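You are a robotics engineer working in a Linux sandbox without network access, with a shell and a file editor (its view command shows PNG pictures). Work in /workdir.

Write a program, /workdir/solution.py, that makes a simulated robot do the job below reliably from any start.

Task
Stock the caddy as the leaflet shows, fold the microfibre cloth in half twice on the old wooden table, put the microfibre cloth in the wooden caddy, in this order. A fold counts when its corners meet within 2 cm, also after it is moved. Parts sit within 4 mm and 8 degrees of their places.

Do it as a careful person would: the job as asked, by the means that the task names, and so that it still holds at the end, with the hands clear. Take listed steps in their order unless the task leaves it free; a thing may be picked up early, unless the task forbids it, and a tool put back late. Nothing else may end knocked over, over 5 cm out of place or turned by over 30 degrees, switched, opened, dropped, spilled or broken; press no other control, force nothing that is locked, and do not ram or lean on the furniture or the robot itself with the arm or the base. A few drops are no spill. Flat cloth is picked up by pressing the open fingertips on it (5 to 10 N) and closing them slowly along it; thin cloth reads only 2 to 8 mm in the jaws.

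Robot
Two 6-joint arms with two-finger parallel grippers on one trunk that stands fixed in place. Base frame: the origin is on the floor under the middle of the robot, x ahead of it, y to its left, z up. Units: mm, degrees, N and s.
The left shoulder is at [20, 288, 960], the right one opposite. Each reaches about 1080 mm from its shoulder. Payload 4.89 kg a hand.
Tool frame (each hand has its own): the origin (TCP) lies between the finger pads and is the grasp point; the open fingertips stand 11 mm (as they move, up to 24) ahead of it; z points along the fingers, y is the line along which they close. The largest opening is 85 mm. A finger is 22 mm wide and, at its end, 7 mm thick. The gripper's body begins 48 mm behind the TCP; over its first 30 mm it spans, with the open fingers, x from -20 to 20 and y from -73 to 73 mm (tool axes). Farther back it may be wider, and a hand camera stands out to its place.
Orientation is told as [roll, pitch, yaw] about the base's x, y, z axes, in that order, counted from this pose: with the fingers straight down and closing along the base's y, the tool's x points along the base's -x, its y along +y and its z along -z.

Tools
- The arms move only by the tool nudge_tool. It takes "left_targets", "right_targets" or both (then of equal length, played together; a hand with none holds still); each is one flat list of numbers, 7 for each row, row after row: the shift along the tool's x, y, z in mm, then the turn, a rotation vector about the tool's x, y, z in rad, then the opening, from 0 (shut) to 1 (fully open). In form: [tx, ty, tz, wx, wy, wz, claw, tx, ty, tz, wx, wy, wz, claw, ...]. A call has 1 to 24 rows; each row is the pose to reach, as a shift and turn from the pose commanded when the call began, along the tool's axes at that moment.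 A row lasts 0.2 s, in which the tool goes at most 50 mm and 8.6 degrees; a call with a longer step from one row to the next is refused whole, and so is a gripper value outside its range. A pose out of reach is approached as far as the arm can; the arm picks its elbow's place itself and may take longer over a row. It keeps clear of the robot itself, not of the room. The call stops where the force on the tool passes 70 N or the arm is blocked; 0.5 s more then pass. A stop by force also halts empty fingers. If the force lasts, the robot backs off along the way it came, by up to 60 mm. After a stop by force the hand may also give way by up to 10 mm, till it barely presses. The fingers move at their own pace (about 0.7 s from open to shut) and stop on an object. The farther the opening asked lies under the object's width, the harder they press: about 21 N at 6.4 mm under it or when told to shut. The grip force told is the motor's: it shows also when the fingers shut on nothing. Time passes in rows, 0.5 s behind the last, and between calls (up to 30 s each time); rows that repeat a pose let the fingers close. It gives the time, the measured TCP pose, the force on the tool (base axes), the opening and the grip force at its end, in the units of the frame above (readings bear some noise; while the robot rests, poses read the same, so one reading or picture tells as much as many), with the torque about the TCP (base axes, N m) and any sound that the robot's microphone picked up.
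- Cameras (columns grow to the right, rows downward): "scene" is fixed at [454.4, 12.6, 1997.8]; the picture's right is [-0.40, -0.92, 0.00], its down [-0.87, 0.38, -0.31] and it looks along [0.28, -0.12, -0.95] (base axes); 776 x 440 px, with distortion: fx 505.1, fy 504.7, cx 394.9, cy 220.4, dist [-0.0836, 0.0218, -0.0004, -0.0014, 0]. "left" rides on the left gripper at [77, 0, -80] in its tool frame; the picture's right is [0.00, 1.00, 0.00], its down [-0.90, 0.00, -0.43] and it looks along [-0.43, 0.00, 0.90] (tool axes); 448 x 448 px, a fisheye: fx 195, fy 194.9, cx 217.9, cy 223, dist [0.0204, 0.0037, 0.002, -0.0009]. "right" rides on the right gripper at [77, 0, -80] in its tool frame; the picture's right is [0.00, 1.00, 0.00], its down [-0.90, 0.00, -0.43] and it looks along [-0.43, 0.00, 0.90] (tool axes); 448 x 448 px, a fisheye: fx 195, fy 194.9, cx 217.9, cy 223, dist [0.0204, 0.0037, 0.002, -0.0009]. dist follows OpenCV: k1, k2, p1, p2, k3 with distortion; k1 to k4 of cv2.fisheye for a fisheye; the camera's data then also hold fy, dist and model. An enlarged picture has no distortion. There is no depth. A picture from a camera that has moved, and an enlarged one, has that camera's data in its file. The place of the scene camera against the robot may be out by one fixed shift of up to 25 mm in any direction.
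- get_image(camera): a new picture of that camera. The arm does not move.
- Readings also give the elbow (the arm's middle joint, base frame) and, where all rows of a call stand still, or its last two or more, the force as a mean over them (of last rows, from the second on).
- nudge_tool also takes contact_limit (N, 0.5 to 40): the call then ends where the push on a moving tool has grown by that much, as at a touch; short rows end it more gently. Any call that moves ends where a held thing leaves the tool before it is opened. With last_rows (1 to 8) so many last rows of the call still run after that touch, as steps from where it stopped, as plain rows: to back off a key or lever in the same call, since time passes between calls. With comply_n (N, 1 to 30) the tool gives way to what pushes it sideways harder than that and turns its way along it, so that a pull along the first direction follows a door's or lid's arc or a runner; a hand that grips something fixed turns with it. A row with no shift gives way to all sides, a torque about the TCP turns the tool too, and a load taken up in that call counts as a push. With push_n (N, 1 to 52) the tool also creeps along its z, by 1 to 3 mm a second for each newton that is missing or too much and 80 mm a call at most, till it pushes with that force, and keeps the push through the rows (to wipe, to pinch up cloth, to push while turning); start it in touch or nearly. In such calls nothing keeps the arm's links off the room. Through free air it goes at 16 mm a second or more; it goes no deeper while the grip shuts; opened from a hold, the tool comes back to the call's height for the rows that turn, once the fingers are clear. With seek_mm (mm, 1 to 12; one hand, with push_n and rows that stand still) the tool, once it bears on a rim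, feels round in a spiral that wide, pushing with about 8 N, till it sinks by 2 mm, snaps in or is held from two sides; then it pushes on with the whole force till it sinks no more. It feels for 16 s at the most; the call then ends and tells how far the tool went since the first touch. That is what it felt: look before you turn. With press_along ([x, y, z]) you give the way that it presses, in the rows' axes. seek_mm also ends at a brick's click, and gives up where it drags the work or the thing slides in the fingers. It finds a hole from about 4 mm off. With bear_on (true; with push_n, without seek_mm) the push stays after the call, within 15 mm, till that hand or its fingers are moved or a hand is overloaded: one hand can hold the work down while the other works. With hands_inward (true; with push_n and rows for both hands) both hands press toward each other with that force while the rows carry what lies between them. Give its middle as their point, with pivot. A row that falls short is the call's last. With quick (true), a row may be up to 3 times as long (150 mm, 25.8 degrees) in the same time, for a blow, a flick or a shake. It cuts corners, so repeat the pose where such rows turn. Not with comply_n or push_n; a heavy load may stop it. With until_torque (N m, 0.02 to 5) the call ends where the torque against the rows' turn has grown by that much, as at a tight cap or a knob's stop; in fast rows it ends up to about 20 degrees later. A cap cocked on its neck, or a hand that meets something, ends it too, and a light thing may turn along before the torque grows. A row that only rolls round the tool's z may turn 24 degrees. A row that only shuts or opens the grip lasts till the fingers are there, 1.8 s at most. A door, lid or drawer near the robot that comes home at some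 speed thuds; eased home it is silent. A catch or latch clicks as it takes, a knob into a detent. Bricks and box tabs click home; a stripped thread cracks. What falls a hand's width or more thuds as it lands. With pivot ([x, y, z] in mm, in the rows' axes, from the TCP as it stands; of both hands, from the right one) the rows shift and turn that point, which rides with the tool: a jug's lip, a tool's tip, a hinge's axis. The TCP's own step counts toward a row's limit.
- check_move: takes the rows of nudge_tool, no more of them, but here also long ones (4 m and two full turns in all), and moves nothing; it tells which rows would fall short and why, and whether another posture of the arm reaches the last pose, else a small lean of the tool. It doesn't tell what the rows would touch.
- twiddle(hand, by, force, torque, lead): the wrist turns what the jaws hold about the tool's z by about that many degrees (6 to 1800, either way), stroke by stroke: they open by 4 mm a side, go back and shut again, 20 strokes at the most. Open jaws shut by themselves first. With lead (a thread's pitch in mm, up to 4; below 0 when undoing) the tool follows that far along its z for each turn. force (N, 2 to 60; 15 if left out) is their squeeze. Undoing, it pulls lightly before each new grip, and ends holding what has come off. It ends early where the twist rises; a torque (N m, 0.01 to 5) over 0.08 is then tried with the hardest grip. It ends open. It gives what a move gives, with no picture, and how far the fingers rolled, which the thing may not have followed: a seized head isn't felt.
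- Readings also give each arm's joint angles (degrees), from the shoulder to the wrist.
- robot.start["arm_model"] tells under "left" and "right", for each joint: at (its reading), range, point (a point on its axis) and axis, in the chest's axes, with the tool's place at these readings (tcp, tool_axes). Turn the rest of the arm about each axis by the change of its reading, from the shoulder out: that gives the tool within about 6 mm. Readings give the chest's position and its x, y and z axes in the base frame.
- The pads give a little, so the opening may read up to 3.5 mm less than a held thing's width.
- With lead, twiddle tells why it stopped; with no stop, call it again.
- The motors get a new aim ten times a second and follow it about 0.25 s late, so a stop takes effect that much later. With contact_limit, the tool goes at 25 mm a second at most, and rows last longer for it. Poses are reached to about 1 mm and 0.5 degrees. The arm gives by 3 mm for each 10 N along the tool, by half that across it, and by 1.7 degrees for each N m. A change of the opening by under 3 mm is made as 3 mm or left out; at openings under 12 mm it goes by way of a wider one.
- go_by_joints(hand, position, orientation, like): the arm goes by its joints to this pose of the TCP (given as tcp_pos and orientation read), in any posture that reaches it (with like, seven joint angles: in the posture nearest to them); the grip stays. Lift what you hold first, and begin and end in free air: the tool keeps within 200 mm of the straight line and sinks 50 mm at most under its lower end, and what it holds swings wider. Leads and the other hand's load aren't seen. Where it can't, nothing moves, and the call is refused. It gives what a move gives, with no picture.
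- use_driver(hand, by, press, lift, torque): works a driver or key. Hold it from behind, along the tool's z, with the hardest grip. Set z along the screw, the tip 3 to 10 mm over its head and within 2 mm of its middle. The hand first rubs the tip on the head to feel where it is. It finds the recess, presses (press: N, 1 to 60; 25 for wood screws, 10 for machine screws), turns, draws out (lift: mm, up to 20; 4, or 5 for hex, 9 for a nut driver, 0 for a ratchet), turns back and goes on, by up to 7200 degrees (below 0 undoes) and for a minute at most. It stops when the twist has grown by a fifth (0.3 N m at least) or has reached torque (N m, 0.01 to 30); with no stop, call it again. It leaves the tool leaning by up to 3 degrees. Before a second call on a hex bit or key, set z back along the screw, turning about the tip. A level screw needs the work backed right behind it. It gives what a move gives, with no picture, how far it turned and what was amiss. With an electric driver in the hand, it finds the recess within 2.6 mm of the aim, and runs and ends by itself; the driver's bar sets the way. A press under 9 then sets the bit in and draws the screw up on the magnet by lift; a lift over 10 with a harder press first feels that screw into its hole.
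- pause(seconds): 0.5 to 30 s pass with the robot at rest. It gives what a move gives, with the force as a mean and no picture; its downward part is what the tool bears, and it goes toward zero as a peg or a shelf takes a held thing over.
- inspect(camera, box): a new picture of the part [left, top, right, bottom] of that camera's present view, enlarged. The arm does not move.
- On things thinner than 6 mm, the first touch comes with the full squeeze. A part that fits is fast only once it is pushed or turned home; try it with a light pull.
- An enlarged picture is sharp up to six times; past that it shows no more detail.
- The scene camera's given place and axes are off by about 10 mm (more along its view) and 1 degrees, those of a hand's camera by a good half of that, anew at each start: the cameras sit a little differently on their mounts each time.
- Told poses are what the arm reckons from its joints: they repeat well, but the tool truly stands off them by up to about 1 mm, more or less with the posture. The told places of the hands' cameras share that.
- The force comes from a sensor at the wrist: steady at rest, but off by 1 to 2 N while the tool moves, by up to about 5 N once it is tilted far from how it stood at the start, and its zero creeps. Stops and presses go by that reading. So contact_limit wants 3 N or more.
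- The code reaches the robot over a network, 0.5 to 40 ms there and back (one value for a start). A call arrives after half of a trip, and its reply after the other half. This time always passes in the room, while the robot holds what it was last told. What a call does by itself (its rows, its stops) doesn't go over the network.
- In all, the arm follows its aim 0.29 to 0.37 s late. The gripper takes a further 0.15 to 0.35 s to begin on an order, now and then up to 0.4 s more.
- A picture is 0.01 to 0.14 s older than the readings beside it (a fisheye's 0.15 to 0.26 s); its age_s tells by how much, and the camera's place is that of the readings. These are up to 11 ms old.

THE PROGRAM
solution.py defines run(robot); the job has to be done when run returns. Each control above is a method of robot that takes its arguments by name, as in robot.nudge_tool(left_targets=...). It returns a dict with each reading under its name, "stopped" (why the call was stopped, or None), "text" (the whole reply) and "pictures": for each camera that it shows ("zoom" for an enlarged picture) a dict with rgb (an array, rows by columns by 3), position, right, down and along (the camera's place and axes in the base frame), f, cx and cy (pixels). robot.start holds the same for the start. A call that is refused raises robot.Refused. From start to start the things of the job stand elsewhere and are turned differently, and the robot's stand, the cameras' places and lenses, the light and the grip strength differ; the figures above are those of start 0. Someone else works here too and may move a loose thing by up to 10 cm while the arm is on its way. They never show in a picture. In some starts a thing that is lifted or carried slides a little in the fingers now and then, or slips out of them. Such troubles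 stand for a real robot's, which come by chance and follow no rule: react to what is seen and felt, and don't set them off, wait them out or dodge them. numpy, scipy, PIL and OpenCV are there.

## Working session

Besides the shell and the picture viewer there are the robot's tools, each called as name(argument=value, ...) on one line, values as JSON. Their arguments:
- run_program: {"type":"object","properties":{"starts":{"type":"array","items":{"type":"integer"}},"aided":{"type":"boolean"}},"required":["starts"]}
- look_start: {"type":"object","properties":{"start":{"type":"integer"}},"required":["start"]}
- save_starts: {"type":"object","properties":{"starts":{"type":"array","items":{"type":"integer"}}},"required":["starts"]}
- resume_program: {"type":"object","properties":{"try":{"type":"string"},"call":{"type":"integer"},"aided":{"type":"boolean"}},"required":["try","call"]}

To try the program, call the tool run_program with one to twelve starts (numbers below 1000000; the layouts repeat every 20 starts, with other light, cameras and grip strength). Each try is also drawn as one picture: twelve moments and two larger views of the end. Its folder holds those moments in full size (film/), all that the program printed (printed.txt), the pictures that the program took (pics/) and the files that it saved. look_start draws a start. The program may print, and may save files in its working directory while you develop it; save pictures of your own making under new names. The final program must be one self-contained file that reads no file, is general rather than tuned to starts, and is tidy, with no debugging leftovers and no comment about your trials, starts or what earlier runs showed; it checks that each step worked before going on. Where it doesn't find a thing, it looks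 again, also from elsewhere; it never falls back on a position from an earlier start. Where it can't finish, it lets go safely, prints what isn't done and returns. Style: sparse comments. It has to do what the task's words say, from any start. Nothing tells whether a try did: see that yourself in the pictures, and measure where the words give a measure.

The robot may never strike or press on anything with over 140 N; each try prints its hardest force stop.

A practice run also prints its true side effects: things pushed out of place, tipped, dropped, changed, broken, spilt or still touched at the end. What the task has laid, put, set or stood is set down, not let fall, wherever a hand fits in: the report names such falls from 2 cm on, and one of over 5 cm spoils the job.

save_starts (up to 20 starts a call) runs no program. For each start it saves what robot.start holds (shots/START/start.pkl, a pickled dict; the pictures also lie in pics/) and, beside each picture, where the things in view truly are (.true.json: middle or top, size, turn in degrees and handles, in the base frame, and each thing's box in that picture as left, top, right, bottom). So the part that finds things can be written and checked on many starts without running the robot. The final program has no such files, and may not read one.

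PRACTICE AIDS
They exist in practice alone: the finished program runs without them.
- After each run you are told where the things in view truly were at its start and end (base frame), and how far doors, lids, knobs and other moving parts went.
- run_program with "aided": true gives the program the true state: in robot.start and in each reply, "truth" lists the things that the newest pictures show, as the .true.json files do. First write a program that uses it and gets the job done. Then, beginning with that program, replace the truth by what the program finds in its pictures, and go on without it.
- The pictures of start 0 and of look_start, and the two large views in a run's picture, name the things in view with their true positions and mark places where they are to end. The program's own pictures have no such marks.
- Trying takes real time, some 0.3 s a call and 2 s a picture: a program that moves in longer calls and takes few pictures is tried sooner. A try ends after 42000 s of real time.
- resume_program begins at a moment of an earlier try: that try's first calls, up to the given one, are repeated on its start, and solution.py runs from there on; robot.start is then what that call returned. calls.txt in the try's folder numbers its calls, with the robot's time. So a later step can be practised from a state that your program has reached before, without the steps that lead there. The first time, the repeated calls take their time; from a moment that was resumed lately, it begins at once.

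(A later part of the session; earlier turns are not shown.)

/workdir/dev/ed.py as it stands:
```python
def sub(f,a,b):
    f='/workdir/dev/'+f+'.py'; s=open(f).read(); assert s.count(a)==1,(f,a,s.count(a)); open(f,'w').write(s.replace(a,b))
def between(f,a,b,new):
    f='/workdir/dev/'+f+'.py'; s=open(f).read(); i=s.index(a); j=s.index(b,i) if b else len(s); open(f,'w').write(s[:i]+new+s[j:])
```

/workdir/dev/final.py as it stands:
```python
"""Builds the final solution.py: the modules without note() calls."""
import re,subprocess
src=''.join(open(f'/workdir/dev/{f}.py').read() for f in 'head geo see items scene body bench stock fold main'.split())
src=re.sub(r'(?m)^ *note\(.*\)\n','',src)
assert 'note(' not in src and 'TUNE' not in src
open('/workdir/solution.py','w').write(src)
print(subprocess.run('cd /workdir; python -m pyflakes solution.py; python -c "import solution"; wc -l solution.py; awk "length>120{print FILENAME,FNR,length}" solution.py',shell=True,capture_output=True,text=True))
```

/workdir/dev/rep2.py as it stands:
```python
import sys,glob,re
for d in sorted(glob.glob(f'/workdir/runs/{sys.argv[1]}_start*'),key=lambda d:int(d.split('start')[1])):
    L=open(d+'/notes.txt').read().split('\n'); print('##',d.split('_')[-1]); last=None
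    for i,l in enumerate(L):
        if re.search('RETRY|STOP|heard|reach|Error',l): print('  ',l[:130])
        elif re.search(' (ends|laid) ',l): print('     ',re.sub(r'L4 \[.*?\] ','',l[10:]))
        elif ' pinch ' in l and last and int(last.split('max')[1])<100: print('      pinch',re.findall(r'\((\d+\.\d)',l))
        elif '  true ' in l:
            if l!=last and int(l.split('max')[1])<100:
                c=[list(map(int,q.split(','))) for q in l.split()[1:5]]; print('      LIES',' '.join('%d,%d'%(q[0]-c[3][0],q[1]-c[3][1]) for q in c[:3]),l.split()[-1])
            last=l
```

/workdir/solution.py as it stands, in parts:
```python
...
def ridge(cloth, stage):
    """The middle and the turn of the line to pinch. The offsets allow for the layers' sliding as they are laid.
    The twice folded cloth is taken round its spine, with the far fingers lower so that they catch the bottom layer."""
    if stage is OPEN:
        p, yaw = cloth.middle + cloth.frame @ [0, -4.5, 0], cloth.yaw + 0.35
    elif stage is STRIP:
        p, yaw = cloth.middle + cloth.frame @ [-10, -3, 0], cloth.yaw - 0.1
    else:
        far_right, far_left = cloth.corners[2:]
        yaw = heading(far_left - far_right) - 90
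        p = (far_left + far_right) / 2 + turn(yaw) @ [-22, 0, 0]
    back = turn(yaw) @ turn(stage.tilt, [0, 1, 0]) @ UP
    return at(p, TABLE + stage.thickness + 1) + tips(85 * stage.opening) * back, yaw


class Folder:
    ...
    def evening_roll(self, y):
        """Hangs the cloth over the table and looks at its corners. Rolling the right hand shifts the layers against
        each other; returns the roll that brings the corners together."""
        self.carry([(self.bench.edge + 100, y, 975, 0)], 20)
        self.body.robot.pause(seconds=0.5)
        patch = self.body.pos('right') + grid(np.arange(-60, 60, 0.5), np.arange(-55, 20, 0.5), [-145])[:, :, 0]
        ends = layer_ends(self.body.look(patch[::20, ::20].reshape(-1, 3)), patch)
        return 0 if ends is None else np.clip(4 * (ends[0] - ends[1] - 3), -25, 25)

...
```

View /workdir/runs/060_start501/film.png

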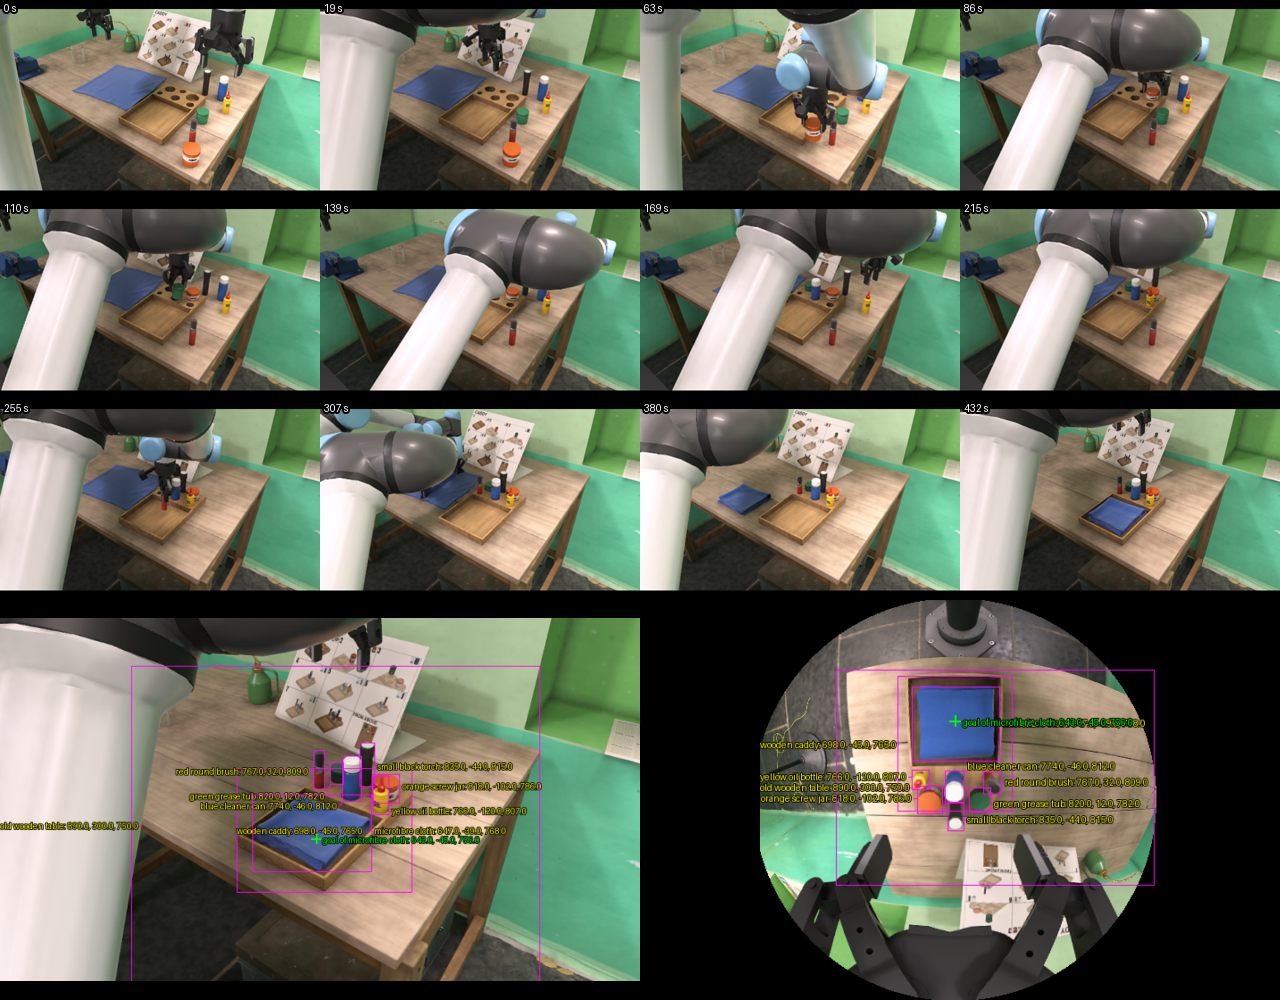

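```bash
cd /workdir && python dev/rep2.py 052 | grep -v pinch; cat > dev/t_bias.py <<'E'
import numpy as np, runpy
K=[]
for f in ('j53','j60'):
    R=runpy.run_path(f'/workdir/dev/{f}.py')['R']
    for s,(c,i,k) in R.items():
        k=np.array(k,float); k=k[np.argsort(k[:,2])]; a=np.radians(c[2]+90); M=np.array([[np.cos(a),-np.sin(a),0],[np.sin(a),np.cos(a),0],[0,0,1]])
        K.append((k-k[3])@M)
K=np.array(K); np.set_printoptions(precision=1,suppress=True,linewidth=200)
print(K.mean(0)); print(K.std(0))
for dx in (-2,0,2):
  for dy in (0,-1.5,-3,-4.5):
    Q=K.copy(); Q[:,:2]+=[dx,dy,0]
    D=Q[:,:,None]-Q[:,None]; d3=np.linalg.norm(D,axis=3).max((1,2)); d2=np.linalg.norm(D[...,:2],axis=3).max((1,2))
    print(dx,dy,'3D mean %.1f max %.1f n>20 %d | plan mean %.1f max %.1f'%(d3.mean(),d3.max(),(d3>20).sum(),d2.mean(),d2.max()))
E
python dev/t_bias.py
```

```text
## start400
      ends [38.5 33.5] | 27,-1,-14 21,5,-16 12,3,-16
      laid 8.00 | 2,3,-17 -6,13,-13 -10,2,-9
      LIES 3,3 -6,13 -9,3 max14
      ends [36.5 36.5] | 22,4,-17 17,14,-20 12,6,-20
      laid -12.00 | 3,5,-17 -6,15,-13 -11,5,-10
      LIES 4,4 -5,14 -10,5 max14
## start401
    46   109    STOP stopped in row 2 (right hand): the held thing left the tool; the commanded pose is now the measured one [736.7, 
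    46   109 RETRY grease tub it slipped from the fingers
   101   223    STOP stopped in row 14 (right hand): the held thing left the tool; the commanded pose is now the measured one [777.3,
   101   223 RETRY oil bottle it slipped from the fingers
      ends [42.  30.5] | 29,-10,-10 23,-4,-9 17,1,-14
      laid 25.00 | 1,2,-18 -4,12,-13 -9,4,-9
      LIES 1,2 -3,12 -9,4 max12
   220   450    STOP stopped in row 10 (left hand): the held thing left the tool; the commanded pose is now the measured one [671.2, 
      ends [37. 46.] | 31,4,-20 23,9,-12 11,9,-19
      laid -25.00 | 4,1,-18 1,8,-13 -9,6,-10
      LIES 2,0 -1,7 -12,5 max14
## start402
      ends [40. 33.] | 44,-3,-18 38,3,-17 8,5,-16
      laid 16.00 | -1,-1,-18 -5,6,-13 -10,4,-8
      LIES -1,-1 -6,7 -10,4 max10
   193   413    STOP stopped in row 14 (right hand): the held thing left the tool; the commanded pose is now the measured one [613.7,
      ends [42.  32.5] | 31,-4,-21 21,2,-14 12,5,-18
      laid 0 | 1,-5,-18 -1,2,-12 -9,3,-8
      LIES -2,-5 -3,3 -11,4 max12
## start403
      ends [42.5 33.5] | 29,-5,-18 23,-1,-18 7,1,-16
      laid 24.00 | -3,1,-18 -8,6,-13 -11,2,-8
      LIES -3,0 -8,5 -11,1 max11
      ends [41.5 38.5] | 33,3,-21 18,9,-21 13,5,-18
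      laid 0 | -4,3,-18 -7,9,-13 -9,4,-8
      LIES -4,3 -7,8 -10,4 max10
## start404
      ends [41. 39.] | 28,2,-16 20,-4,-14 11,-3,-17
      laid -4.00 | 2,2,-18 -1,-2,-13 -10,-3,-9
      LIES 2,2 -1,-2 -10,-4 max13
      ends [41.5 43. ] | 49,6,-15 17,2,-15 11,0,-20
      laid -18.00 | 7,4,-17 1,0,-13 -9,-2,-11
      LIES 4,4 -2,0 -13,-2 max18
## start405
      ends [42.5 35.5] | 27,-4,-14 22,-2,-13 6,2,-14
      laid 16.00 | 1,0,-18 -4,6,-13 -9,2,-8
      LIES 2,1 -3,6 -8,3 max10
      ends [38.5 34.5] | 31,1,-18 22,2,-11 12,4,-17
      laid 0 | 2,1,-18 0,4,-13 -8,3,-9
      LIES 1,1 -1,4 -10,3 max11
## start406
      ends [37.5 36.5] | 27,3,-14 21,8,-14 16,2,-15
      laid -8.00 | 5,3,-17 -3,14,-13 -8,2,-9
      LIES 6,3 -2,14 -8,2 max14
      ends [35.5 32. ] | 40,-1,-10 29,12,-16 6,5,-16
      laid 0 | 7,0,-17 -4,11,-14 -10,2,-10
      LIES 7,0 -4,11 -10,3 max17
## start407
      ends [42.5 34. ] | 25,-6,-14 20,-3,-13 6,5,-15
      laid 22.00 | 1,1,-18 -3,7,-13 -9,6,-8
      LIES 1,1 -4,7 -10,5 max11
      ends [37.5 36. ] | 32,2,-16 25,5,-13 6,8,-18
      laid -6.00 | 3,3,-18 0,7,-13 -10,7,-9
      LIES 2,3 -1,7 -11,7 max13
## start408
      ends [40.5 34.5] | 46,-3,-14 40,1,-16 11,1,-17
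      laid 12.00 | 4,-3,-18 -4,4,-14 -9,0,-9
      LIES 5,-3 -4,5 -9,1 max14
      ends [37.5 32. ] | 43,-1,-14 19,7,-21 14,3,-20
      laid 0 | 3,0,-18 -6,8,-14 -11,2,-10
      LIES 4,0 -6,8 -11,2 max15
## start409
      ends [38.  34.5] | 36,1,-18 30,2,-16 11,4,-17
      laid 2.00 | 2,0,-18 -2,5,-13 -9,3,-9
      LIES 2,0 -2,5 -9,3 max11
      ends [44.  37.5] | 41,-2,-14 27,4,-13 10,5,-17
      laid 0 | 7,-1,-17 1,6,-12 -8,4,-9
      LIES 5,-2 -1,5 -10,4 max16
## start410
      ends [36.5 37. ] | 30,5,-16 20,4,-14 10,2,-16
      laid -14.00 | 3,3,-18 -1,7,-13 -9,0,-10
      LIES 3,3 -1,7 -9,1 max12
   185   401    STOP stopped in row 12 (left hand): the held thing left the tool; the commanded pose is now the measured one [615.2, 
      ends [33.  33.5] | 38,4,-15 25,6,-13 16,2,-16
      laid -14.00 | 5,4,-18 0,7,-14 -9,3,-11
      LIES 3,4 -2,7 -12,3 max15
## start414
      ends [41.  36.5] | 43,0,-18 36,2,-17 11,-1,-16
      laid 6.00 | 1,0,-18 -5,5,-13 -9,0,-9
      LIES 1,-1 -4,4 -9,-1 max10
      ends [40.  37.5] | 23,3,-17 17,6,-17 12,2,-18
      laid -2.00 | 2,2,-17 -3,6,-13 -10,0,-8
      LIES 2,2 -4,6 -11,1 max13
[[  1.1   2.9 -17.6]
 [ -4.3   7.1 -12.9]
 [-11.6   2.   -9.4]
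 [  0.    0.    0. ]]
[[4.  2.7 0.5]
 [3.2 3.7 0.6]
 [1.  2.6 1. ]
 [0.  0.  0. ]]
-2 0 3D mean 18.7 max 21.6 n>20 5 | plan mean 13.9 max 17.2
-2 -1.5 3D mean 18.5 max 20.7 n>20 3 | plan mean 13.6 max 16.7
-2 -3 3D mean 18.4 max 20.3 n>20 2 | plan mean 13.6 max 17.1
-2 -4.5 3D mean 18.4 max 20.2 n>20 3 | plan mean 13.7 max 17.8
0 0 3D mean 18.8 max 20.7 n>20 3 | plan mean 14.7 max 18.4
0 -1.5 3D mean 18.6 max 19.9 n>20 0 | plan mean 14.6 max 18.6
0 -3 3D mean 18.5 max 20.3 n>20 1 | plan mean 14.6 max 19.0
0 -4.5 3D mean 18.7 max 20.8 n>20 3 | plan mean 14.8 max 19.6
2 0 3D mean 19.4 max 21.4 n>20 6 | plan mean 15.9 max 20.4
2 -1.5 3D mean 19.2 max 21.7 n>20 4 | plan mean 15.9 max 20.5
2 -3 3D mean 19.1 max 22.1 n>20 4 | plan mean 16.0 max 20.9
2 -4.5 3D mean 19.2 max 22.5 n>20 7 | plan mean 16.2 max 21.4
```

```bash
cd /workdir && python - <<'E'
exec(open('dev/ed.py').read())
sub('fold','4 * (ends[0] - ends[1] - 3)','4 * (ends[0] - ends[1] - 5)')
sub('fold','cloth.frame @ [-10, -3, 0]','cloth.frame @ [-11, -3, 0]')
E
python dev/final.py >/dev/null && python dev/lint.py; cp solution.py bak/solution_061.py; diff bak/solution_060.py solution.py
```

```text
unused def run
1363c1363
<         p, yaw = cloth.middle + cloth.frame @ [-10, -3, 0], cloth.yaw - 0.1
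---
>         p, yaw = cloth.middle + cloth.frame @ [-11, -3, 0], cloth.yaw - 0.1
1494c1494
<         return 0 if ends is None else np.clip(4 * (ends[0] - ends[1] - 3), -25, 25)
---
>         return 0 if ends is None else np.clip(4 * (ends[0] - ends[1] - 5), -25, 25)
```

run_program(starts=[530,531,532,533,534,535,536,537,538,539,542,547])

```text
start 530: the program ran to its end; ended at 421 s after 205 calls; force stops 0; side effects: none; picture: runs/061_start530/film.png
truly, at the start (base frame, mm): wooden caddy middle [647.0, -142.0, 765.0], turned -94.0 degrees; orange screw jar middle [500.0, -357.0, 780.0], turned 4.0 degrees; green grease tub middle [593.0, -309.0, 776.0], turned -87.0 degrees; blue cleaner can middle [942.0, -284.0, 806.0], turned -117.0 degrees; yellow oil bottle middle [750.0, -327.0, 801.0], turned -107.0 degrees; small black torch middle [821.0, -343.0, 809.0], turned 50.0 degrees; red round brush middle [695.0, -335.0, 803.0], turned -109.0 degrees; microfibre cloth middle [701.0, 159.0, 753.0], its own corners [[510.0, 300.0, 754.0], [561.0, -20.0, 753.0], [880.0, 24.0, 754.0], [831.0, 343.0, 753.0]], 100% lying open; old wooden table top [840.0, 200.0, 750.0], turned -90.0 degrees; wooden caddy top [593.0, -138.0, 756.0], turned -94.0 degrees
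truly, at the end (base frame, mm): wooden caddy middle [647.0, -142.0, 765.0], turned -94.0 degrees; orange screw jar middle [764.0, -208.0, 786.0], turned 3.0 degrees; green grease tub middle [773.0, -93.0, 782.0], turned -88.0 degrees; blue cleaner can middle [722.0, -147.0, 812.0], turned -118.0 degrees; yellow oil bottle middle [710.0, -223.0, 807.0], turned -77.0 degrees; small black torch middle [784.0, -151.0, 815.0], turned 51.0 degrees; red round brush middle [720.0, -71.0, 809.0], turned 176.0 degrees; microfibre cloth middle [594.0, -131.0, 768.0], its own corners [[505.0, -203.0, 770.0], [516.0, -207.0, 777.0], [511.0, -203.0, 759.0], [508.0, -200.0, 764.0]], 27% lying open; old wooden table top [840.0, 200.0, 750.0], turned -90.0 degrees; wooden caddy top [593.0, -138.0, 756.0], turned -94.0 degrees; vice jaw middle [440.0, 680.0, 820.0], slid to 0.0 (shut 0.0, open 80.0); vice screw bar middle [365.0, 680.0, 796.0], turned to 0.0 degrees (shut 0.0, open 200.0); tumbler middle [750.0, 550.0, 796.0], turned -90.0 degrees
truly, parts that move: vice jaw slides from 0 (shut) to 80 (open) mm: 0 at the start, 0 to 0 on the way, 0 at the end; vice screw bar turns from 0 (shut) to 200 (open) degrees: 0 at the start, 0 to 0 on the way, 0 at the end
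Done: the caddy is stocked, and the cloth lies in it, folded twice.

start 531: the program ran to its end; ended at 450 s after 213 calls; force stops 0; side effects: none; picture: runs/061_start531/film.png
truly, at the start (base frame, mm): wooden caddy middle [634.0, -137.0, 765.0], turned -91.0 degrees; orange screw jar middle [497.0, -357.0, 780.0], turned -84.0 degrees; green grease tub middle [939.0, -339.0, 776.0], turned 121.0 degrees; blue cleaner can middle [583.0, -302.0, 806.0], turned 85.0 degrees; yellow oil bottle middle [909.0, -257.0, 801.0], turned 168.0 degrees; small black torch middle [702.0, -299.0, 809.0], turned 6.0 degrees; red round brush middle [758.0, -348.0, 803.0], turned -66.0 degrees; microfibre cloth middle [666.0, 176.0, 753.0], its own corners [[497.0, 341.0, 754.0], [502.0, 18.0, 753.0], [825.0, 17.0, 754.0], [820.0, 340.0, 753.0]], 100% lying open; old wooden table top [840.0, 200.0, 750.0], turned -90.0 degrees; wooden caddy top [580.0, -136.0, 756.0], turned -91.0 degrees; tumbler middle [750.0, 550.0, 796.0], turned -90.0 degrees
truly, at the end (base frame, mm): wooden caddy middle [634.0, -137.0, 765.0], turned -91.0 degrees; orange screw jar middle [753.0, -199.0, 786.0], turned -85.0 degrees; green grease tub middle [757.0, -83.0, 782.0], turned 125.0 degrees; blue cleaner can middle [710.0, -140.0, 812.0], turned 85.0 degrees; yellow oil bottle middle [700.0, -215.0, 807.0], turned -140.0 degrees; small black torch middle [772.0, -140.0, 815.0], turned 6.0 degrees; red round brush middle [705.0, -64.0, 809.0], turned -148.0 degrees; microfibre cloth middle [583.0, -131.0, 768.0], its own corners [[495.0, -206.0, 769.0], [508.0, -207.0, 777.0], [503.0, -205.0, 759.0], [502.0, -207.0, 765.0]], 27% lying open; old wooden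 table top [840.0, 200.0, 750.0], turned -90.0 degrees; wooden caddy top [580.0, -136.0, 756.0], turned -91.0 degrees; vice jaw middle [440.0, 680.0, 820.0], slid to 0.0 (shut 0.0, open 80.0); vice screw bar middle [365.0, 680.0, 796.0], turned to 0.0 degrees (shut 0.0, open 200.0); tumbler middle [750.0, 550.0, 796.0], turned -90.0 degrees
truly, parts that move: vice jaw slides from 0 (shut) to 80 (open) mm: 0 at the start, 0 to 0 on the way, 0 at the end; vice screw bar turns from 0 (shut) to 200 (open) degrees: 0 at the start, 0 to 0 on the way, 0 at the end
Done: the caddy is stocked, and the cloth lies in it, folded twice.

start 532: the program ran to its end; ended at 448 s after 203 calls; force stops 0; side effects: none; picture: runs/061_start532/film.png
truly, at the start (base frame, mm): wooden caddy middle [648.0, -145.0, 765.0], turned -90.0 degrees; orange screw jar middle [537.0, -318.0, 780.0], turned -95.0 degrees; green grease tub middle [591.0, -390.0, 776.0], turned 84.0 degrees; blue cleaner can middle [769.0, -321.0, 806.0], turned -95.0 degrees; yellow oil bottle middle [852.0, -385.0, 801.0], turned 54.0 degrees; small black torch middle [915.0, -261.0, 809.0], turned 33.0 degrees; red round brush middle [648.0, -358.0, 803.0], turned -96.0 degrees; microfibre cloth middle [662.0, 219.0, 753.0], its own corners [[458.0, 340.0, 754.0], [541.0, 27.0, 753.0], [854.0, 102.0, 754.0], [772.0, 415.0, 753.0]], 100% lying open; old wooden table top [840.0, 200.0, 750.0], turned -90.0 degrees; wooden caddy top [593.0, -145.0, 756.0], turned -90.0 degrees
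truly, at the end (base frame, mm): wooden caddy middle [648.0, -145.0, 765.0], turned -90.0 degrees; orange screw jar middle [769.0, -203.0, 786.0], turned -95.0 degrees; green grease tub middle [771.0, -88.0, 782.0], turned 84.0 degrees; blue cleaner can middle [724.0, -145.0, 812.0], turned -103.0 degrees; yellow oil bottle middle [717.0, -221.0, 807.0], turned 93.0 degrees; small black torch middle [786.0, -144.0, 815.0], turned 33.0 degrees; red round brush middle [716.0, -70.0, 809.0], turned -171.0 degrees; microfibre cloth middle [596.0, -137.0, 768.0], its own corners [[512.0, -211.0, 769.0], [524.0, -218.0, 777.0], [518.0, -216.0, 759.0], [516.0, -214.0, 764.0]], 27% lying open; old wooden table top [840.0, 200.0, 750.0], turned -90.0 degrees; wooden caddy top [594.0, -145.0, 756.0], turned -90.0 degrees; vice jaw middle [440.0, 680.0, 820.0], slid to 0.0 (shut 0.0, open 80.0); vice screw bar middle [365.0, 680.0, 796.0], turned to 0.0 degrees (shut 0.0, open 200.0); leaflet middle [995.0, 37.0, 883.0], turned -85.0 degrees; tumbler middle [750.0, 550.0, 796.0], turned -90.0 degrees
truly, parts that move: vice jaw slides from 0 (shut) to 80 (open) mm: 0 at the start, 0 to 0 on the way, 0 at the end; vice screw bar turns from 0 (shut) to 200 (open) degrees: 0 at the start, 0 to 0 on the way, 0 at the end
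Done: the caddy is stocked, and the cloth lies in it, folded twice.

start 533: the program ran to its end; ended at 444 s after 211 calls; force stops 0; side effects: none; picture: runs/061_start533/film.png
truly, at the start (base frame, mm): wooden caddy middle [654.0, -130.0, 765.0], turned -90.0 degrees; orange screw jar middle [509.0, -343.0, 780.0], turned 2.0 degrees; green grease tub middle [760.0, -347.0, 776.0], turned 58.0 degrees; blue cleaner can middle [664.0, -294.0, 806.0], turned 161.0 degrees; yellow oil bottle middle [577.0, -340.0, 801.0], turned -41.0 degrees; small black torch middle [908.0, -299.0, 809.0], turned -162.0 degrees; red round brush middle [679.0, -383.0, 803.0], turned -102.0 degrees; microfibre cloth middle [670.0, 184.0, 753.0], its own corners [[496.0, 345.0, 754.0], [510.0, 22.0, 753.0], [833.0, 29.0, 754.0], [819.0, 352.0, 753.0]], 100% lying open; old wooden table top [840.0, 200.0, 750.0], turned -90.0 degrees; wooden caddy top [600.0, -130.0, 756.0], turned -90.0 degrees
truly, at the end (base frame, mm): wooden caddy middle [653.0, -132.0, 765.0], turned -90.0 degrees; orange screw jar middle [773.0, -190.0, 786.0], turned 1.0 degrees; green grease tub middle [775.0, -75.0, 782.0], turned 58.0 degrees; blue cleaner can middle [729.0, -132.0, 812.0], turned 176.0 degrees; yellow oil bottle middle [722.0, -209.0, 807.0], turned -78.0 degrees; small black torch middle [791.0, -131.0, 815.0], turned -162.0 degrees; red round brush middle [721.0, -55.0, 809.0], turned 172.0 degrees; microfibre cloth middle [601.0, -129.0, 768.0], its own corners [[512.0, -206.0, 768.0], [525.0, -203.0, 777.0], [524.0, -204.0, 759.0], [521.0, -209.0, 764.0]], 26% lying open; old wooden table top [840.0, 200.0, 750.0], turned -90.0 degrees; wooden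 caddy top [599.0, -132.0, 756.0], turned -90.0 degrees; vice jaw middle [440.0, 680.0, 820.0], slid to 0.0 (shut 0.0, open 80.0); vice screw bar middle [365.0, 680.0, 796.0], turned to 0.0 degrees (shut 0.0, open 200.0); tumbler middle [750.0, 550.0, 796.0], turned -90.0 degrees
truly, parts that move: vice jaw slides from 0 (shut) to 80 (open) mm: 0 at the start, 0 to 0 on the way, 0 at the end; vice screw bar turns from 0 (shut) to 200 (open) degrees: 0 at the start, 0 to 0 on the way, 0 at the end
Done: the caddy is stocked, and the cloth lies in it, folded twice.

start 534: the program ran to its end; ended at 458 s after 209 calls; force stops 0; side effects: none; picture: runs/061_start534/film.png
truly, at the start (base frame, mm): wooden caddy middle [731.0, -183.0, 765.0], turned -88.0 degrees; orange screw jar middle [677.0, -357.0, 780.0], turned 96.0 degrees; green grease tub middle [588.0, -339.0, 776.0], turned -100.0 degrees; blue cleaner can middle [584.0, -440.0, 806.0], turned -61.0 degrees; yellow oil bottle middle [835.0, -401.0, 801.0], turned -178.0 degrees; small black torch middle [1026.0, -310.0, 809.0], turned 103.0 degrees; red round brush middle [744.0, -370.0, 803.0], turned -79.0 degrees; microfibre cloth middle [796.0, 116.0, 753.0], its own corners [[600.0, 249.0, 754.0], [663.0, -68.0, 753.0], [981.0, -12.0, 754.0], [918.0, 305.0, 753.0]], 100% lying open; old wooden table top [940.0, 150.0, 750.0], turned -90.0 degrees; wooden caddy top [677.0, -185.0, 756.0], turned -88.0 degrees
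truly, at the end (base frame, mm): wooden caddy middle [731.0, -183.0, 765.0], turned -88.0 degrees; orange screw jar middle [854.0, -237.0, 786.0], turned 96.0 degrees; green grease tub middle [852.0, -121.0, 782.0], turned -100.0 degrees; blue cleaner can middle [808.0, -181.0, 812.0], turned -60.0 degrees; yellow oil bottle middle [804.0, -256.0, 807.0], turned 174.0 degrees; small black torch middle [869.0, -176.0, 815.0], turned 178.0 degrees; red round brush middle [797.0, -105.0, 809.0], turned 139.0 degrees; microfibre cloth middle [680.0, -180.0, 768.0], its own corners [[596.0, -262.0, 767.0], [607.0, -263.0, 777.0], [610.0, -263.0, 759.0], [604.0, -258.0, 764.0]], 27% lying open; old wooden table top [940.0, 150.0, 750.0], turned -90.0 degrees; wooden caddy top [677.0, -185.0, 756.0], turned -88.0 degrees; vice jaw middle [540.0, 630.0, 820.0], slid to 0.0 (shut 0.0, open 80.0); vice screw bar middle [465.0, 630.0, 796.0], turned to 0.0 degrees (shut 0.0, open 200.0)
truly, parts that move: vice jaw slides from 0 (shut) to 80 (open) mm: 0 at the start, 0 to 0 on the way, 0 at the end; vice screw bar turns from 0 (shut) to 200 (open) degrees: 0 at the start, 0 to 0 on the way, 0 at the end
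Done: the caddy is stocked, and the cloth lies in it, folded twice.

start 535: the program ran to its end; ended at 511 s after 244 calls; force stops 0; side effects: none; picture: runs/061_start535/film.png
truly, at the start (base frame, mm): wooden caddy middle [641.0, -94.0, 765.0], turned -90.0 degrees; orange screw jar middle [717.0, -315.0, 780.0], turned -166.0 degrees; green grease tub middle [551.0, -256.0, 776.0], turned -145.0 degrees; blue cleaner can middle [724.0, -241.0, 806.0], turned -87.0 degrees; yellow oil bottle middle [836.0, -147.0, 801.0], turned -111.0 degrees; small black torch middle [908.0, -272.0, 809.0], turned 143.0 degrees; red round brush middle [641.0, -284.0, 803.0], turned -82.0 degrees; microfibre cloth middle [658.0, 258.0, 753.0], its own corners [[447.0, 364.0, 754.0], [550.0, 58.0, 753.0], [858.0, 155.0, 754.0], [755.0, 462.0, 753.0]], 100% lying open; old wooden table top [840.0, 250.0, 750.0], turned -90.0 degrees; wooden caddy top [587.0, -94.0, 756.0], turned -90.0 degrees; leaflet middle [1047.0, 67.0, 883.0], turned -81.0 degrees
truly, at the end (base frame, mm): wooden caddy middle [641.0, -94.0, 765.0], turned -90.0 degrees; orange screw jar middle [762.0, -151.0, 786.0], turned -144.0 degrees; green grease tub middle [764.0, -36.0, 782.0], turned -149.0 degrees; blue cleaner can middle [718.0, -94.0, 812.0], turned -95.0 degrees; yellow oil bottle middle [711.0, -170.0, 807.0], turned -104.0 degrees; small black torch middle [779.0, -93.0, 815.0], turned 141.0 degrees; red round brush middle [710.0, -18.0, 809.0], turned -158.0 degrees; microfibre cloth middle [590.0, -89.0, 768.0], its own corners [[505.0, -170.0, 768.0], [515.0, -167.0, 777.0], [516.0, -166.0, 759.0], [512.0, -167.0, 764.0]], 26% lying open; old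 wooden table top [840.0, 250.0, 750.0], turned -90.0 degrees; wooden caddy top [587.0, -94.0, 756.0], turned -90.0 degrees; vice jaw middle [440.0, 730.0, 820.0], slid to 0.0 (shut 0.0, open 80.0); vice screw bar middle [365.0, 730.0, 796.0], turned to 0.0 degrees (shut 0.0, open 200.0)
truly, parts that move: vice jaw slides from 0 (shut) to 80 (open) mm: 0 at the start, 0 to 0 on the way, 0 at the end; vice screw bar turns from 0 (shut) to 200 (open) degrees: 0 at the start, 0 to 0 on the way, 0 at the end
Done: the caddy is stocked, and the cloth lies in it, folded twice.

start 536: the program ran to its end; ended at 425 s after 205 calls; force stops 0; side effects: none; picture: runs/061_start536/film.png
truly, at the start (base frame, mm): wooden caddy middle [661.0, -150.0, 765.0], turned -94.0 degrees; orange screw jar middle [580.0, -357.0, 780.0], turned 7.0 degrees; green grease tub middle [903.0, -285.0, 776.0], turned -139.0 degrees; blue cleaner can middle [691.0, -309.0, 806.0], turned -76.0 degrees; yellow oil bottle middle [719.0, -370.0, 801.0], turned 156.0 degrees; small black torch middle [779.0, -333.0, 809.0], turned 11.0 degrees; red round brush middle [584.0, -294.0, 803.0], turned -80.0 degrees; microfibre cloth middle [663.0, 172.0, 753.0], its own corners [[496.0, 340.0, 754.0], [497.0, 16.0, 753.0], [820.0, 11.0, 754.0], [819.0, 334.0, 753.0]], 100% lying open; old wooden table top [840.0, 200.0, 750.0], turned -90.0 degrees; wooden caddy top [607.0, -146.0, 756.0], turned -94.0 degrees
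truly, at the end (base frame, mm): wooden caddy middle [661.0, -150.0, 765.0], turned -94.0 degrees; orange screw jar middle [776.0, -216.0, 786.0], turned 0.0 degrees; green grease tub middle [787.0, -100.0, 782.0], turned -140.0 degrees; blue cleaner can middle [738.0, -155.0, 812.0], turned -68.0 degrees; yellow oil bottle middle [724.0, -230.0, 807.0], turned 119.0 degrees; small black torch middle [798.0, -159.0, 815.0], turned 12.0 degrees; red round brush middle [735.0, -78.0, 809.0], turned -155.0 degrees; microfibre cloth middle [612.0, -142.0, 768.0], its own corners [[516.0, -210.0, 767.0], [529.0, -212.0, 776.0], [531.0, -215.0, 759.0], [526.0, -212.0, 764.0]], 27% lying open; old wooden table top [840.0, 200.0, 750.0], turned -90.0 degrees; wooden caddy top [607.0, -146.0, 756.0], turned -94.0 degrees; vice jaw middle [440.0, 680.0, 820.0], slid to 0.0 (shut 0.0, open 80.0); vice screw bar middle [365.0, 680.0, 796.0], turned to 0.0 degrees (shut 0.0, open 200.0); tumbler middle [750.0, 550.0, 796.0], turned -90.0 degrees
truly, parts that move: vice jaw slides from 0 (shut) to 80 (open) mm: 0 at the start, 0 to 0 on the way, 0 at the end; vice screw bar turns from 0 (shut) to 200 (open) degrees: 0 at the start, 0 to 0 on the way, 0 at the end
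Done: the caddy is stocked, and the cloth lies in it, folded twice.

start 537: the program ran to its end; ended at 433 s after 209 calls; force stops 0; side effects: none; picture: runs/061_start537/film.png
truly, at the start (base frame, mm): wooden caddy middle [696.0, -102.0, 765.0], turned -90.0 degrees; orange screw jar middle [554.0, -321.0, 780.0], turned 178.0 degrees; green grease tub middle [634.0, -286.0, 776.0], turned -100.0 degrees; blue cleaner can middle [1018.0, -168.0, 806.0], turned 13.0 degrees; yellow oil bottle middle [787.0, -295.0, 801.0], turned 60.0 degrees; small black torch middle [860.0, -284.0, 809.0], turned -162.0 degrees; red round brush middle [735.0, -269.0, 803.0], turned -85.0 degrees; microfibre cloth middle [752.0, 223.0, 753.0], its own corners [[584.0, 390.0, 754.0], [587.0, 66.0, 753.0], [910.0, 63.0, 753.0], [907.0, 386.0, 753.0]], 100% lying open; old wooden table top [890.0, 250.0, 750.0], turned -90.0 degrees; wooden caddy top [641.0, -102.0, 756.0], turned -90.0 degrees; tumbler middle [800.0, 600.0, 796.0], turned -90.0 degrees
truly, at the end (base frame, mm): wooden caddy middle [696.0, -102.0, 765.0], turned -90.0 degrees; orange screw jar middle [815.0, -160.0, 786.0], turned 178.0 degrees; green grease tub middle [818.0, -44.0, 782.0], turned -100.0 degrees; blue cleaner can middle [772.0, -102.0, 812.0], turned 29.0 degrees; yellow oil bottle middle [765.0, -178.0, 807.0], turned 91.0 degrees; small black torch middle [833.0, -102.0, 815.0], turned -162.0 degrees; red round brush middle [764.0, -27.0, 809.0], turned -161.0 degrees; microfibre cloth middle [645.0, -98.0, 768.0], its own corners [[558.0, -177.0, 768.0], [569.0, -174.0, 777.0], [571.0, -175.0, 759.0], [568.0, -180.0, 764.0]], 26% lying open; old wooden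 table top [890.0, 250.0, 750.0], turned -90.0 degrees; wooden caddy top [641.0, -102.0, 756.0], turned -90.0 degrees; vice jaw middle [490.0, 730.0, 820.0], slid to 0.0 (shut 0.0, open 80.0); vice screw bar middle [415.0, 730.0, 796.0], turned to 0.0 degrees (shut 0.0, open 200.0); leaflet middle [1023.0, 98.0, 883.0], turned -93.0 degrees
truly, parts that move: vice jaw slides from 0 (shut) to 80 (open) mm: 0 at the start, 0 to 0 on the way, 0 at the end; vice screw bar turns from 0 (shut) to 200 (open) degrees: 0 at the start, 0 to 0 on the way, 0 at the end
Done: the caddy is stocked, and the cloth lies in it, folded twice.

start 538: the program ran to its end; ended at 536 s after 252 calls; force stops 0; side effects: none; picture: runs/061_start538/film.png
truly, at the start (base frame, mm): wooden caddy middle [766.0, -142.0, 765.0], turned -88.0 degrees; orange screw jar middle [538.0, -321.0, 780.0], turned -173.0 degrees; green grease tub middle [761.0, -297.0, 776.0], turned 175.0 degrees; blue cleaner can middle [684.0, -302.0, 806.0], turned -44.0 degrees; yellow oil bottle middle [833.0, -322.0, 801.0], turned 116.0 degrees; small black torch middle [552.0, -220.0, 809.0], turned 62.0 degrees; red round brush middle [649.0, -360.0, 803.0], turned -91.0 degrees; microfibre cloth middle [731.0, 149.0, 753.0], its own corners [[551.0, 303.0, 754.0], [577.0, -19.0, 753.0], [900.0, 1.0, 754.0], [874.0, 323.0, 753.0]], 100% lying open; old wooden table top [890.0, 200.0, 750.0], turned -90.0 degrees; wooden caddy top [712.0, -144.0, 756.0], turned -88.0 degrees
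truly, at the end (base frame, mm): wooden caddy middle [766.0, -142.0, 765.0], turned -88.0 degrees; orange screw jar middle [889.0, -195.0, 786.0], turned -169.0 degrees; green grease tub middle [887.0, -80.0, 782.0], turned 146.0 degrees; blue cleaner can middle [843.0, -140.0, 812.0], turned -43.0 degrees; yellow oil bottle middle [838.0, -216.0, 807.0], turned 66.0 degrees; small black torch middle [903.0, -136.0, 815.0], turned 63.0 degrees; red round brush middle [833.0, -63.0, 809.0], turned -160.0 degrees; microfibre cloth middle [715.0, -138.0, 768.0], its own corners [[631.0, -218.0, 766.0], [644.0, -223.0, 777.0], [645.0, -220.0, 759.0], [641.0, -218.0, 763.0]], 27% lying open; old wooden table top [890.0, 200.0, 750.0], turned -90.0 degrees; wooden caddy top [712.0, -143.0, 756.0], turned -88.0 degrees; vice jaw middle [490.0, 680.0, 820.0], slid to 0.0 (shut 0.0, open 80.0); vice screw bar middle [415.0, 680.0, 796.0], turned to 0.0 degrees (shut 0.0, open 200.0); leaflet middle [1091.0, 32.0, 883.0], turned -97.0 degrees
truly, parts that move: vice jaw slides from 0 (shut) to 80 (open) mm: 0 at the start, 0 to 0 on the way, 0 at the end; vice screw bar turns from 0 (shut) to 200 (open) degrees: 0 at the start, 0 to 0 on the way, 0 at the end
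Done: the caddy is stocked, and the cloth lies in it, folded twice.

start 539: the program ran to its end; ended at 525 s after 242 calls; force stops 0; side effects: none; picture: runs/061_start539/film.png
truly, at the start (base frame, mm): wooden caddy middle [762.0, -96.0, 765.0], turned -91.0 degrees; orange screw jar middle [629.0, -278.0, 780.0], turned -50.0 degrees; green grease tub middle [830.0, -306.0, 776.0], turned -79.0 degrees; blue cleaner can middle [987.0, -277.0, 806.0], turned 95.0 degrees; yellow oil bottle middle [896.0, -319.0, 801.0], turned -89.0 degrees; small black torch middle [913.0, -247.0, 809.0], turned -14.0 degrees; red round brush middle [756.0, -322.0, 803.0], turned -90.0 degrees; microfibre cloth middle [772.0, 272.0, 753.0], its own corners [[642.0, 469.0, 754.0], [579.0, 152.0, 753.0], [895.0, 83.0, 754.0], [958.0, 400.0, 753.0]], 100% lying open; old wooden table top [940.0, 250.0, 750.0], turned -90.0 degrees; wooden caddy top [707.0, -95.0, 756.0], turned -91.0 degrees
truly, at the end (base frame, mm): wooden caddy middle [762.0, -96.0, 765.0], turned -91.0 degrees; orange screw jar middle [880.0, -158.0, 786.0], turned -71.0 degrees; green grease tub middle [885.0, -42.0, 782.0], turned 168.0 degrees; blue cleaner can middle [839.0, -98.0, 812.0], turned 95.0 degrees; yellow oil bottle middle [829.0, -175.0, 807.0], turned -174.0 degrees; small black torch middle [900.0, -99.0, 815.0], turned -29.0 degrees; red round brush middle [833.0, -23.0, 809.0], turned -158.0 degrees; microfibre cloth middle [706.0, -94.0, 768.0], its own corners [[619.0, -174.0, 767.0], [631.0, -171.0, 776.0], [633.0, -170.0, 759.0], [629.0, -174.0, 764.0]], 26% lying open; old wooden table top [940.0, 250.0, 750.0], turned -90.0 degrees; wooden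 caddy top [707.0, -95.0, 756.0], turned -91.0 degrees; vice jaw middle [540.0, 730.0, 820.0], slid to 0.0 (shut 0.0, open 80.0); vice screw bar middle [465.0, 730.0, 796.0], turned to 0.0 degrees (shut 0.0, open 200.0); leaflet middle [1104.0, 36.0, 883.0], turned -76.0 degrees
truly, parts that move: vice jaw slides from 0 (shut) to 80 (open) mm: 0 at the start, 0 to 0 on the way, 0 at the end; vice screw bar turns from 0 (shut) to 200 (open) degrees: 0 at the start, 0 to 0 on the way, 0 at the end
Done: the caddy is stocked, and the cloth lies in it, folded twice.

start 542: the program ran to its end; ended at 449 s after 215 calls; force stops 0; side effects: none; picture: runs/061_start542/film.png
truly, at the start (base frame, mm): wooden caddy middle [631.0, -246.0, 765.0], turned -91.0 degrees; orange screw jar middle [488.0, -463.0, 780.0], turned 3.0 degrees; green grease tub middle [612.0, -403.0, 776.0], turned -89.0 degrees; blue cleaner can middle [855.0, -442.0, 806.0], turned 109.0 degrees; yellow oil bottle middle [487.0, -387.0, 801.0], turned 18.0 degrees; small black torch middle [702.0, -410.0, 809.0], turned 39.0 degrees; red round brush middle [553.0, -384.0, 803.0], turned -89.0 degrees; microfibre cloth middle [661.0, 97.0, 753.0], its own corners [[479.0, 249.0, 754.0], [510.0, -73.0, 753.0], [832.0, -49.0, 754.0], [801.0, 273.0, 753.0]], 100% lying open; old wooden table top [840.0, 100.0, 750.0], turned -90.0 degrees; wooden caddy top [576.0, -245.0, 756.0], turned -91.0 degrees; leaflet middle [1005.0, -156.0, 883.0], turned -101.0 degrees
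truly, at the end (base frame, mm): wooden caddy middle [630.0, -247.0, 765.0], turned -91.0 degrees; orange screw jar middle [750.0, -307.0, 786.0], turned -4.0 degrees; green grease tub middle [752.0, -191.0, 782.0], turned -90.0 degrees; blue cleaner can middle [705.0, -248.0, 812.0], turned 108.0 degrees; yellow oil bottle middle [698.0, -324.0, 807.0], turned -87.0 degrees; small black torch middle [767.0, -249.0, 815.0], turned 40.0 degrees; red round brush middle [699.0, -173.0, 809.0], turned 173.0 degrees; microfibre cloth middle [578.0, -237.0, 768.0], its own corners [[486.0, -309.0, 768.0], [503.0, -310.0, 777.0], [496.0, -305.0, 759.0], [492.0, -314.0, 764.0]], 27% lying open; old wooden table top [840.0, 100.0, 750.0], turned -90.0 degrees; wooden caddy top [575.0, -246.0, 756.0], turned -91.0 degrees; vice jaw middle [440.0, 580.0, 820.0], slid to 0.0 (shut 0.0, open 80.0); vice screw bar middle [365.0, 580.0, 796.0], turned to 0.0 degrees (shut 0.0, open 200.0); leaflet middle [1005.0, -156.0, 883.0], turned -101.0 degrees
truly, parts that move: vice jaw slides from 0 (shut) to 80 (open) mm: 0 at the start, 0 to 0 on the way, 0 at the end; vice screw bar turns from 0 (shut) to 200 (open) degrees: 0 at the start, 0 to 0 on the way, 0 at the end
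Done: the caddy is stocked, and the cloth lies in it, folded twice.

start 547: the program ran to its end; ended at 466 s after 220 calls; force stops 0; side effects: none; picture: runs/061_start547/film.png
truly, at the start (base frame, mm): wooden caddy middle [748.0, -131.0, 765.0], turned -89.0 degrees; orange screw jar middle [688.0, -296.0, 780.0], turned 10.0 degrees; green grease tub middle [828.0, -351.0, 776.0], turned 2.0 degrees; blue cleaner can middle [762.0, -304.0, 806.0], turned -98.0 degrees; yellow oil bottle middle [910.0, -367.0, 801.0], turned -10.0 degrees; small black torch middle [855.0, -276.0, 809.0], turned -133.0 degrees; red round brush middle [769.0, -367.0, 803.0], turned -93.0 degrees; microfibre cloth middle [753.0, 187.0, 753.0], its own corners [[569.0, 336.0, 754.0], [604.0, 15.0, 753.0], [926.0, 43.0, 754.0], [891.0, 365.0, 753.0]], 100% lying open; old wooden table top [940.0, 200.0, 750.0], turned -90.0 degrees; wooden caddy top [694.0, -132.0, 756.0], turned -89.0 degrees
truly, at the end (base frame, mm): wooden caddy middle [747.0, -131.0, 765.0], turned -88.0 degrees; orange screw jar middle [869.0, -187.0, 786.0], turned 26.0 degrees; green grease tub middle [869.0, -70.0, 782.0], turned 25.0 degrees; blue cleaner can middle [824.0, -129.0, 812.0], turned -83.0 degrees; yellow oil bottle middle [819.0, -206.0, 807.0], turned -18.0 degrees; small black torch middle [885.0, -127.0, 815.0], turned -125.0 degrees; red round brush middle [814.0, -53.0, 809.0], turned -164.0 degrees; microfibre cloth middle [693.0, -130.0, 768.0], its own corners [[607.0, -212.0, 767.0], [620.0, -211.0, 777.0], [621.0, -208.0, 759.0], [616.0, -210.0, 764.0]], 26% lying open; old wooden table top [940.0, 200.0, 750.0], turned -90.0 degrees; wooden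 caddy top [693.0, -132.0, 756.0], turned -88.0 degrees; vice jaw middle [540.0, 680.0, 820.0], slid to 0.0 (shut 0.0, open 80.0); vice screw bar middle [465.0, 680.0, 796.0], turned to 0.0 degrees (shut 0.0, open 200.0); leaflet middle [1087.0, -85.0, 883.0], turned -97.0 degrees
truly, parts that move: vice jaw slides from 0 (shut) to 80 (open) mm: 0 at the start, 0 to 0 on the way, 0 at the end; vice screw bar turns from 0 (shut) to 200 (open) degrees: 0 at the start, 0 to 0 on the way, 0 at the end
Done: the caddy is stocked, and the cloth lies in it, folded twice.
```

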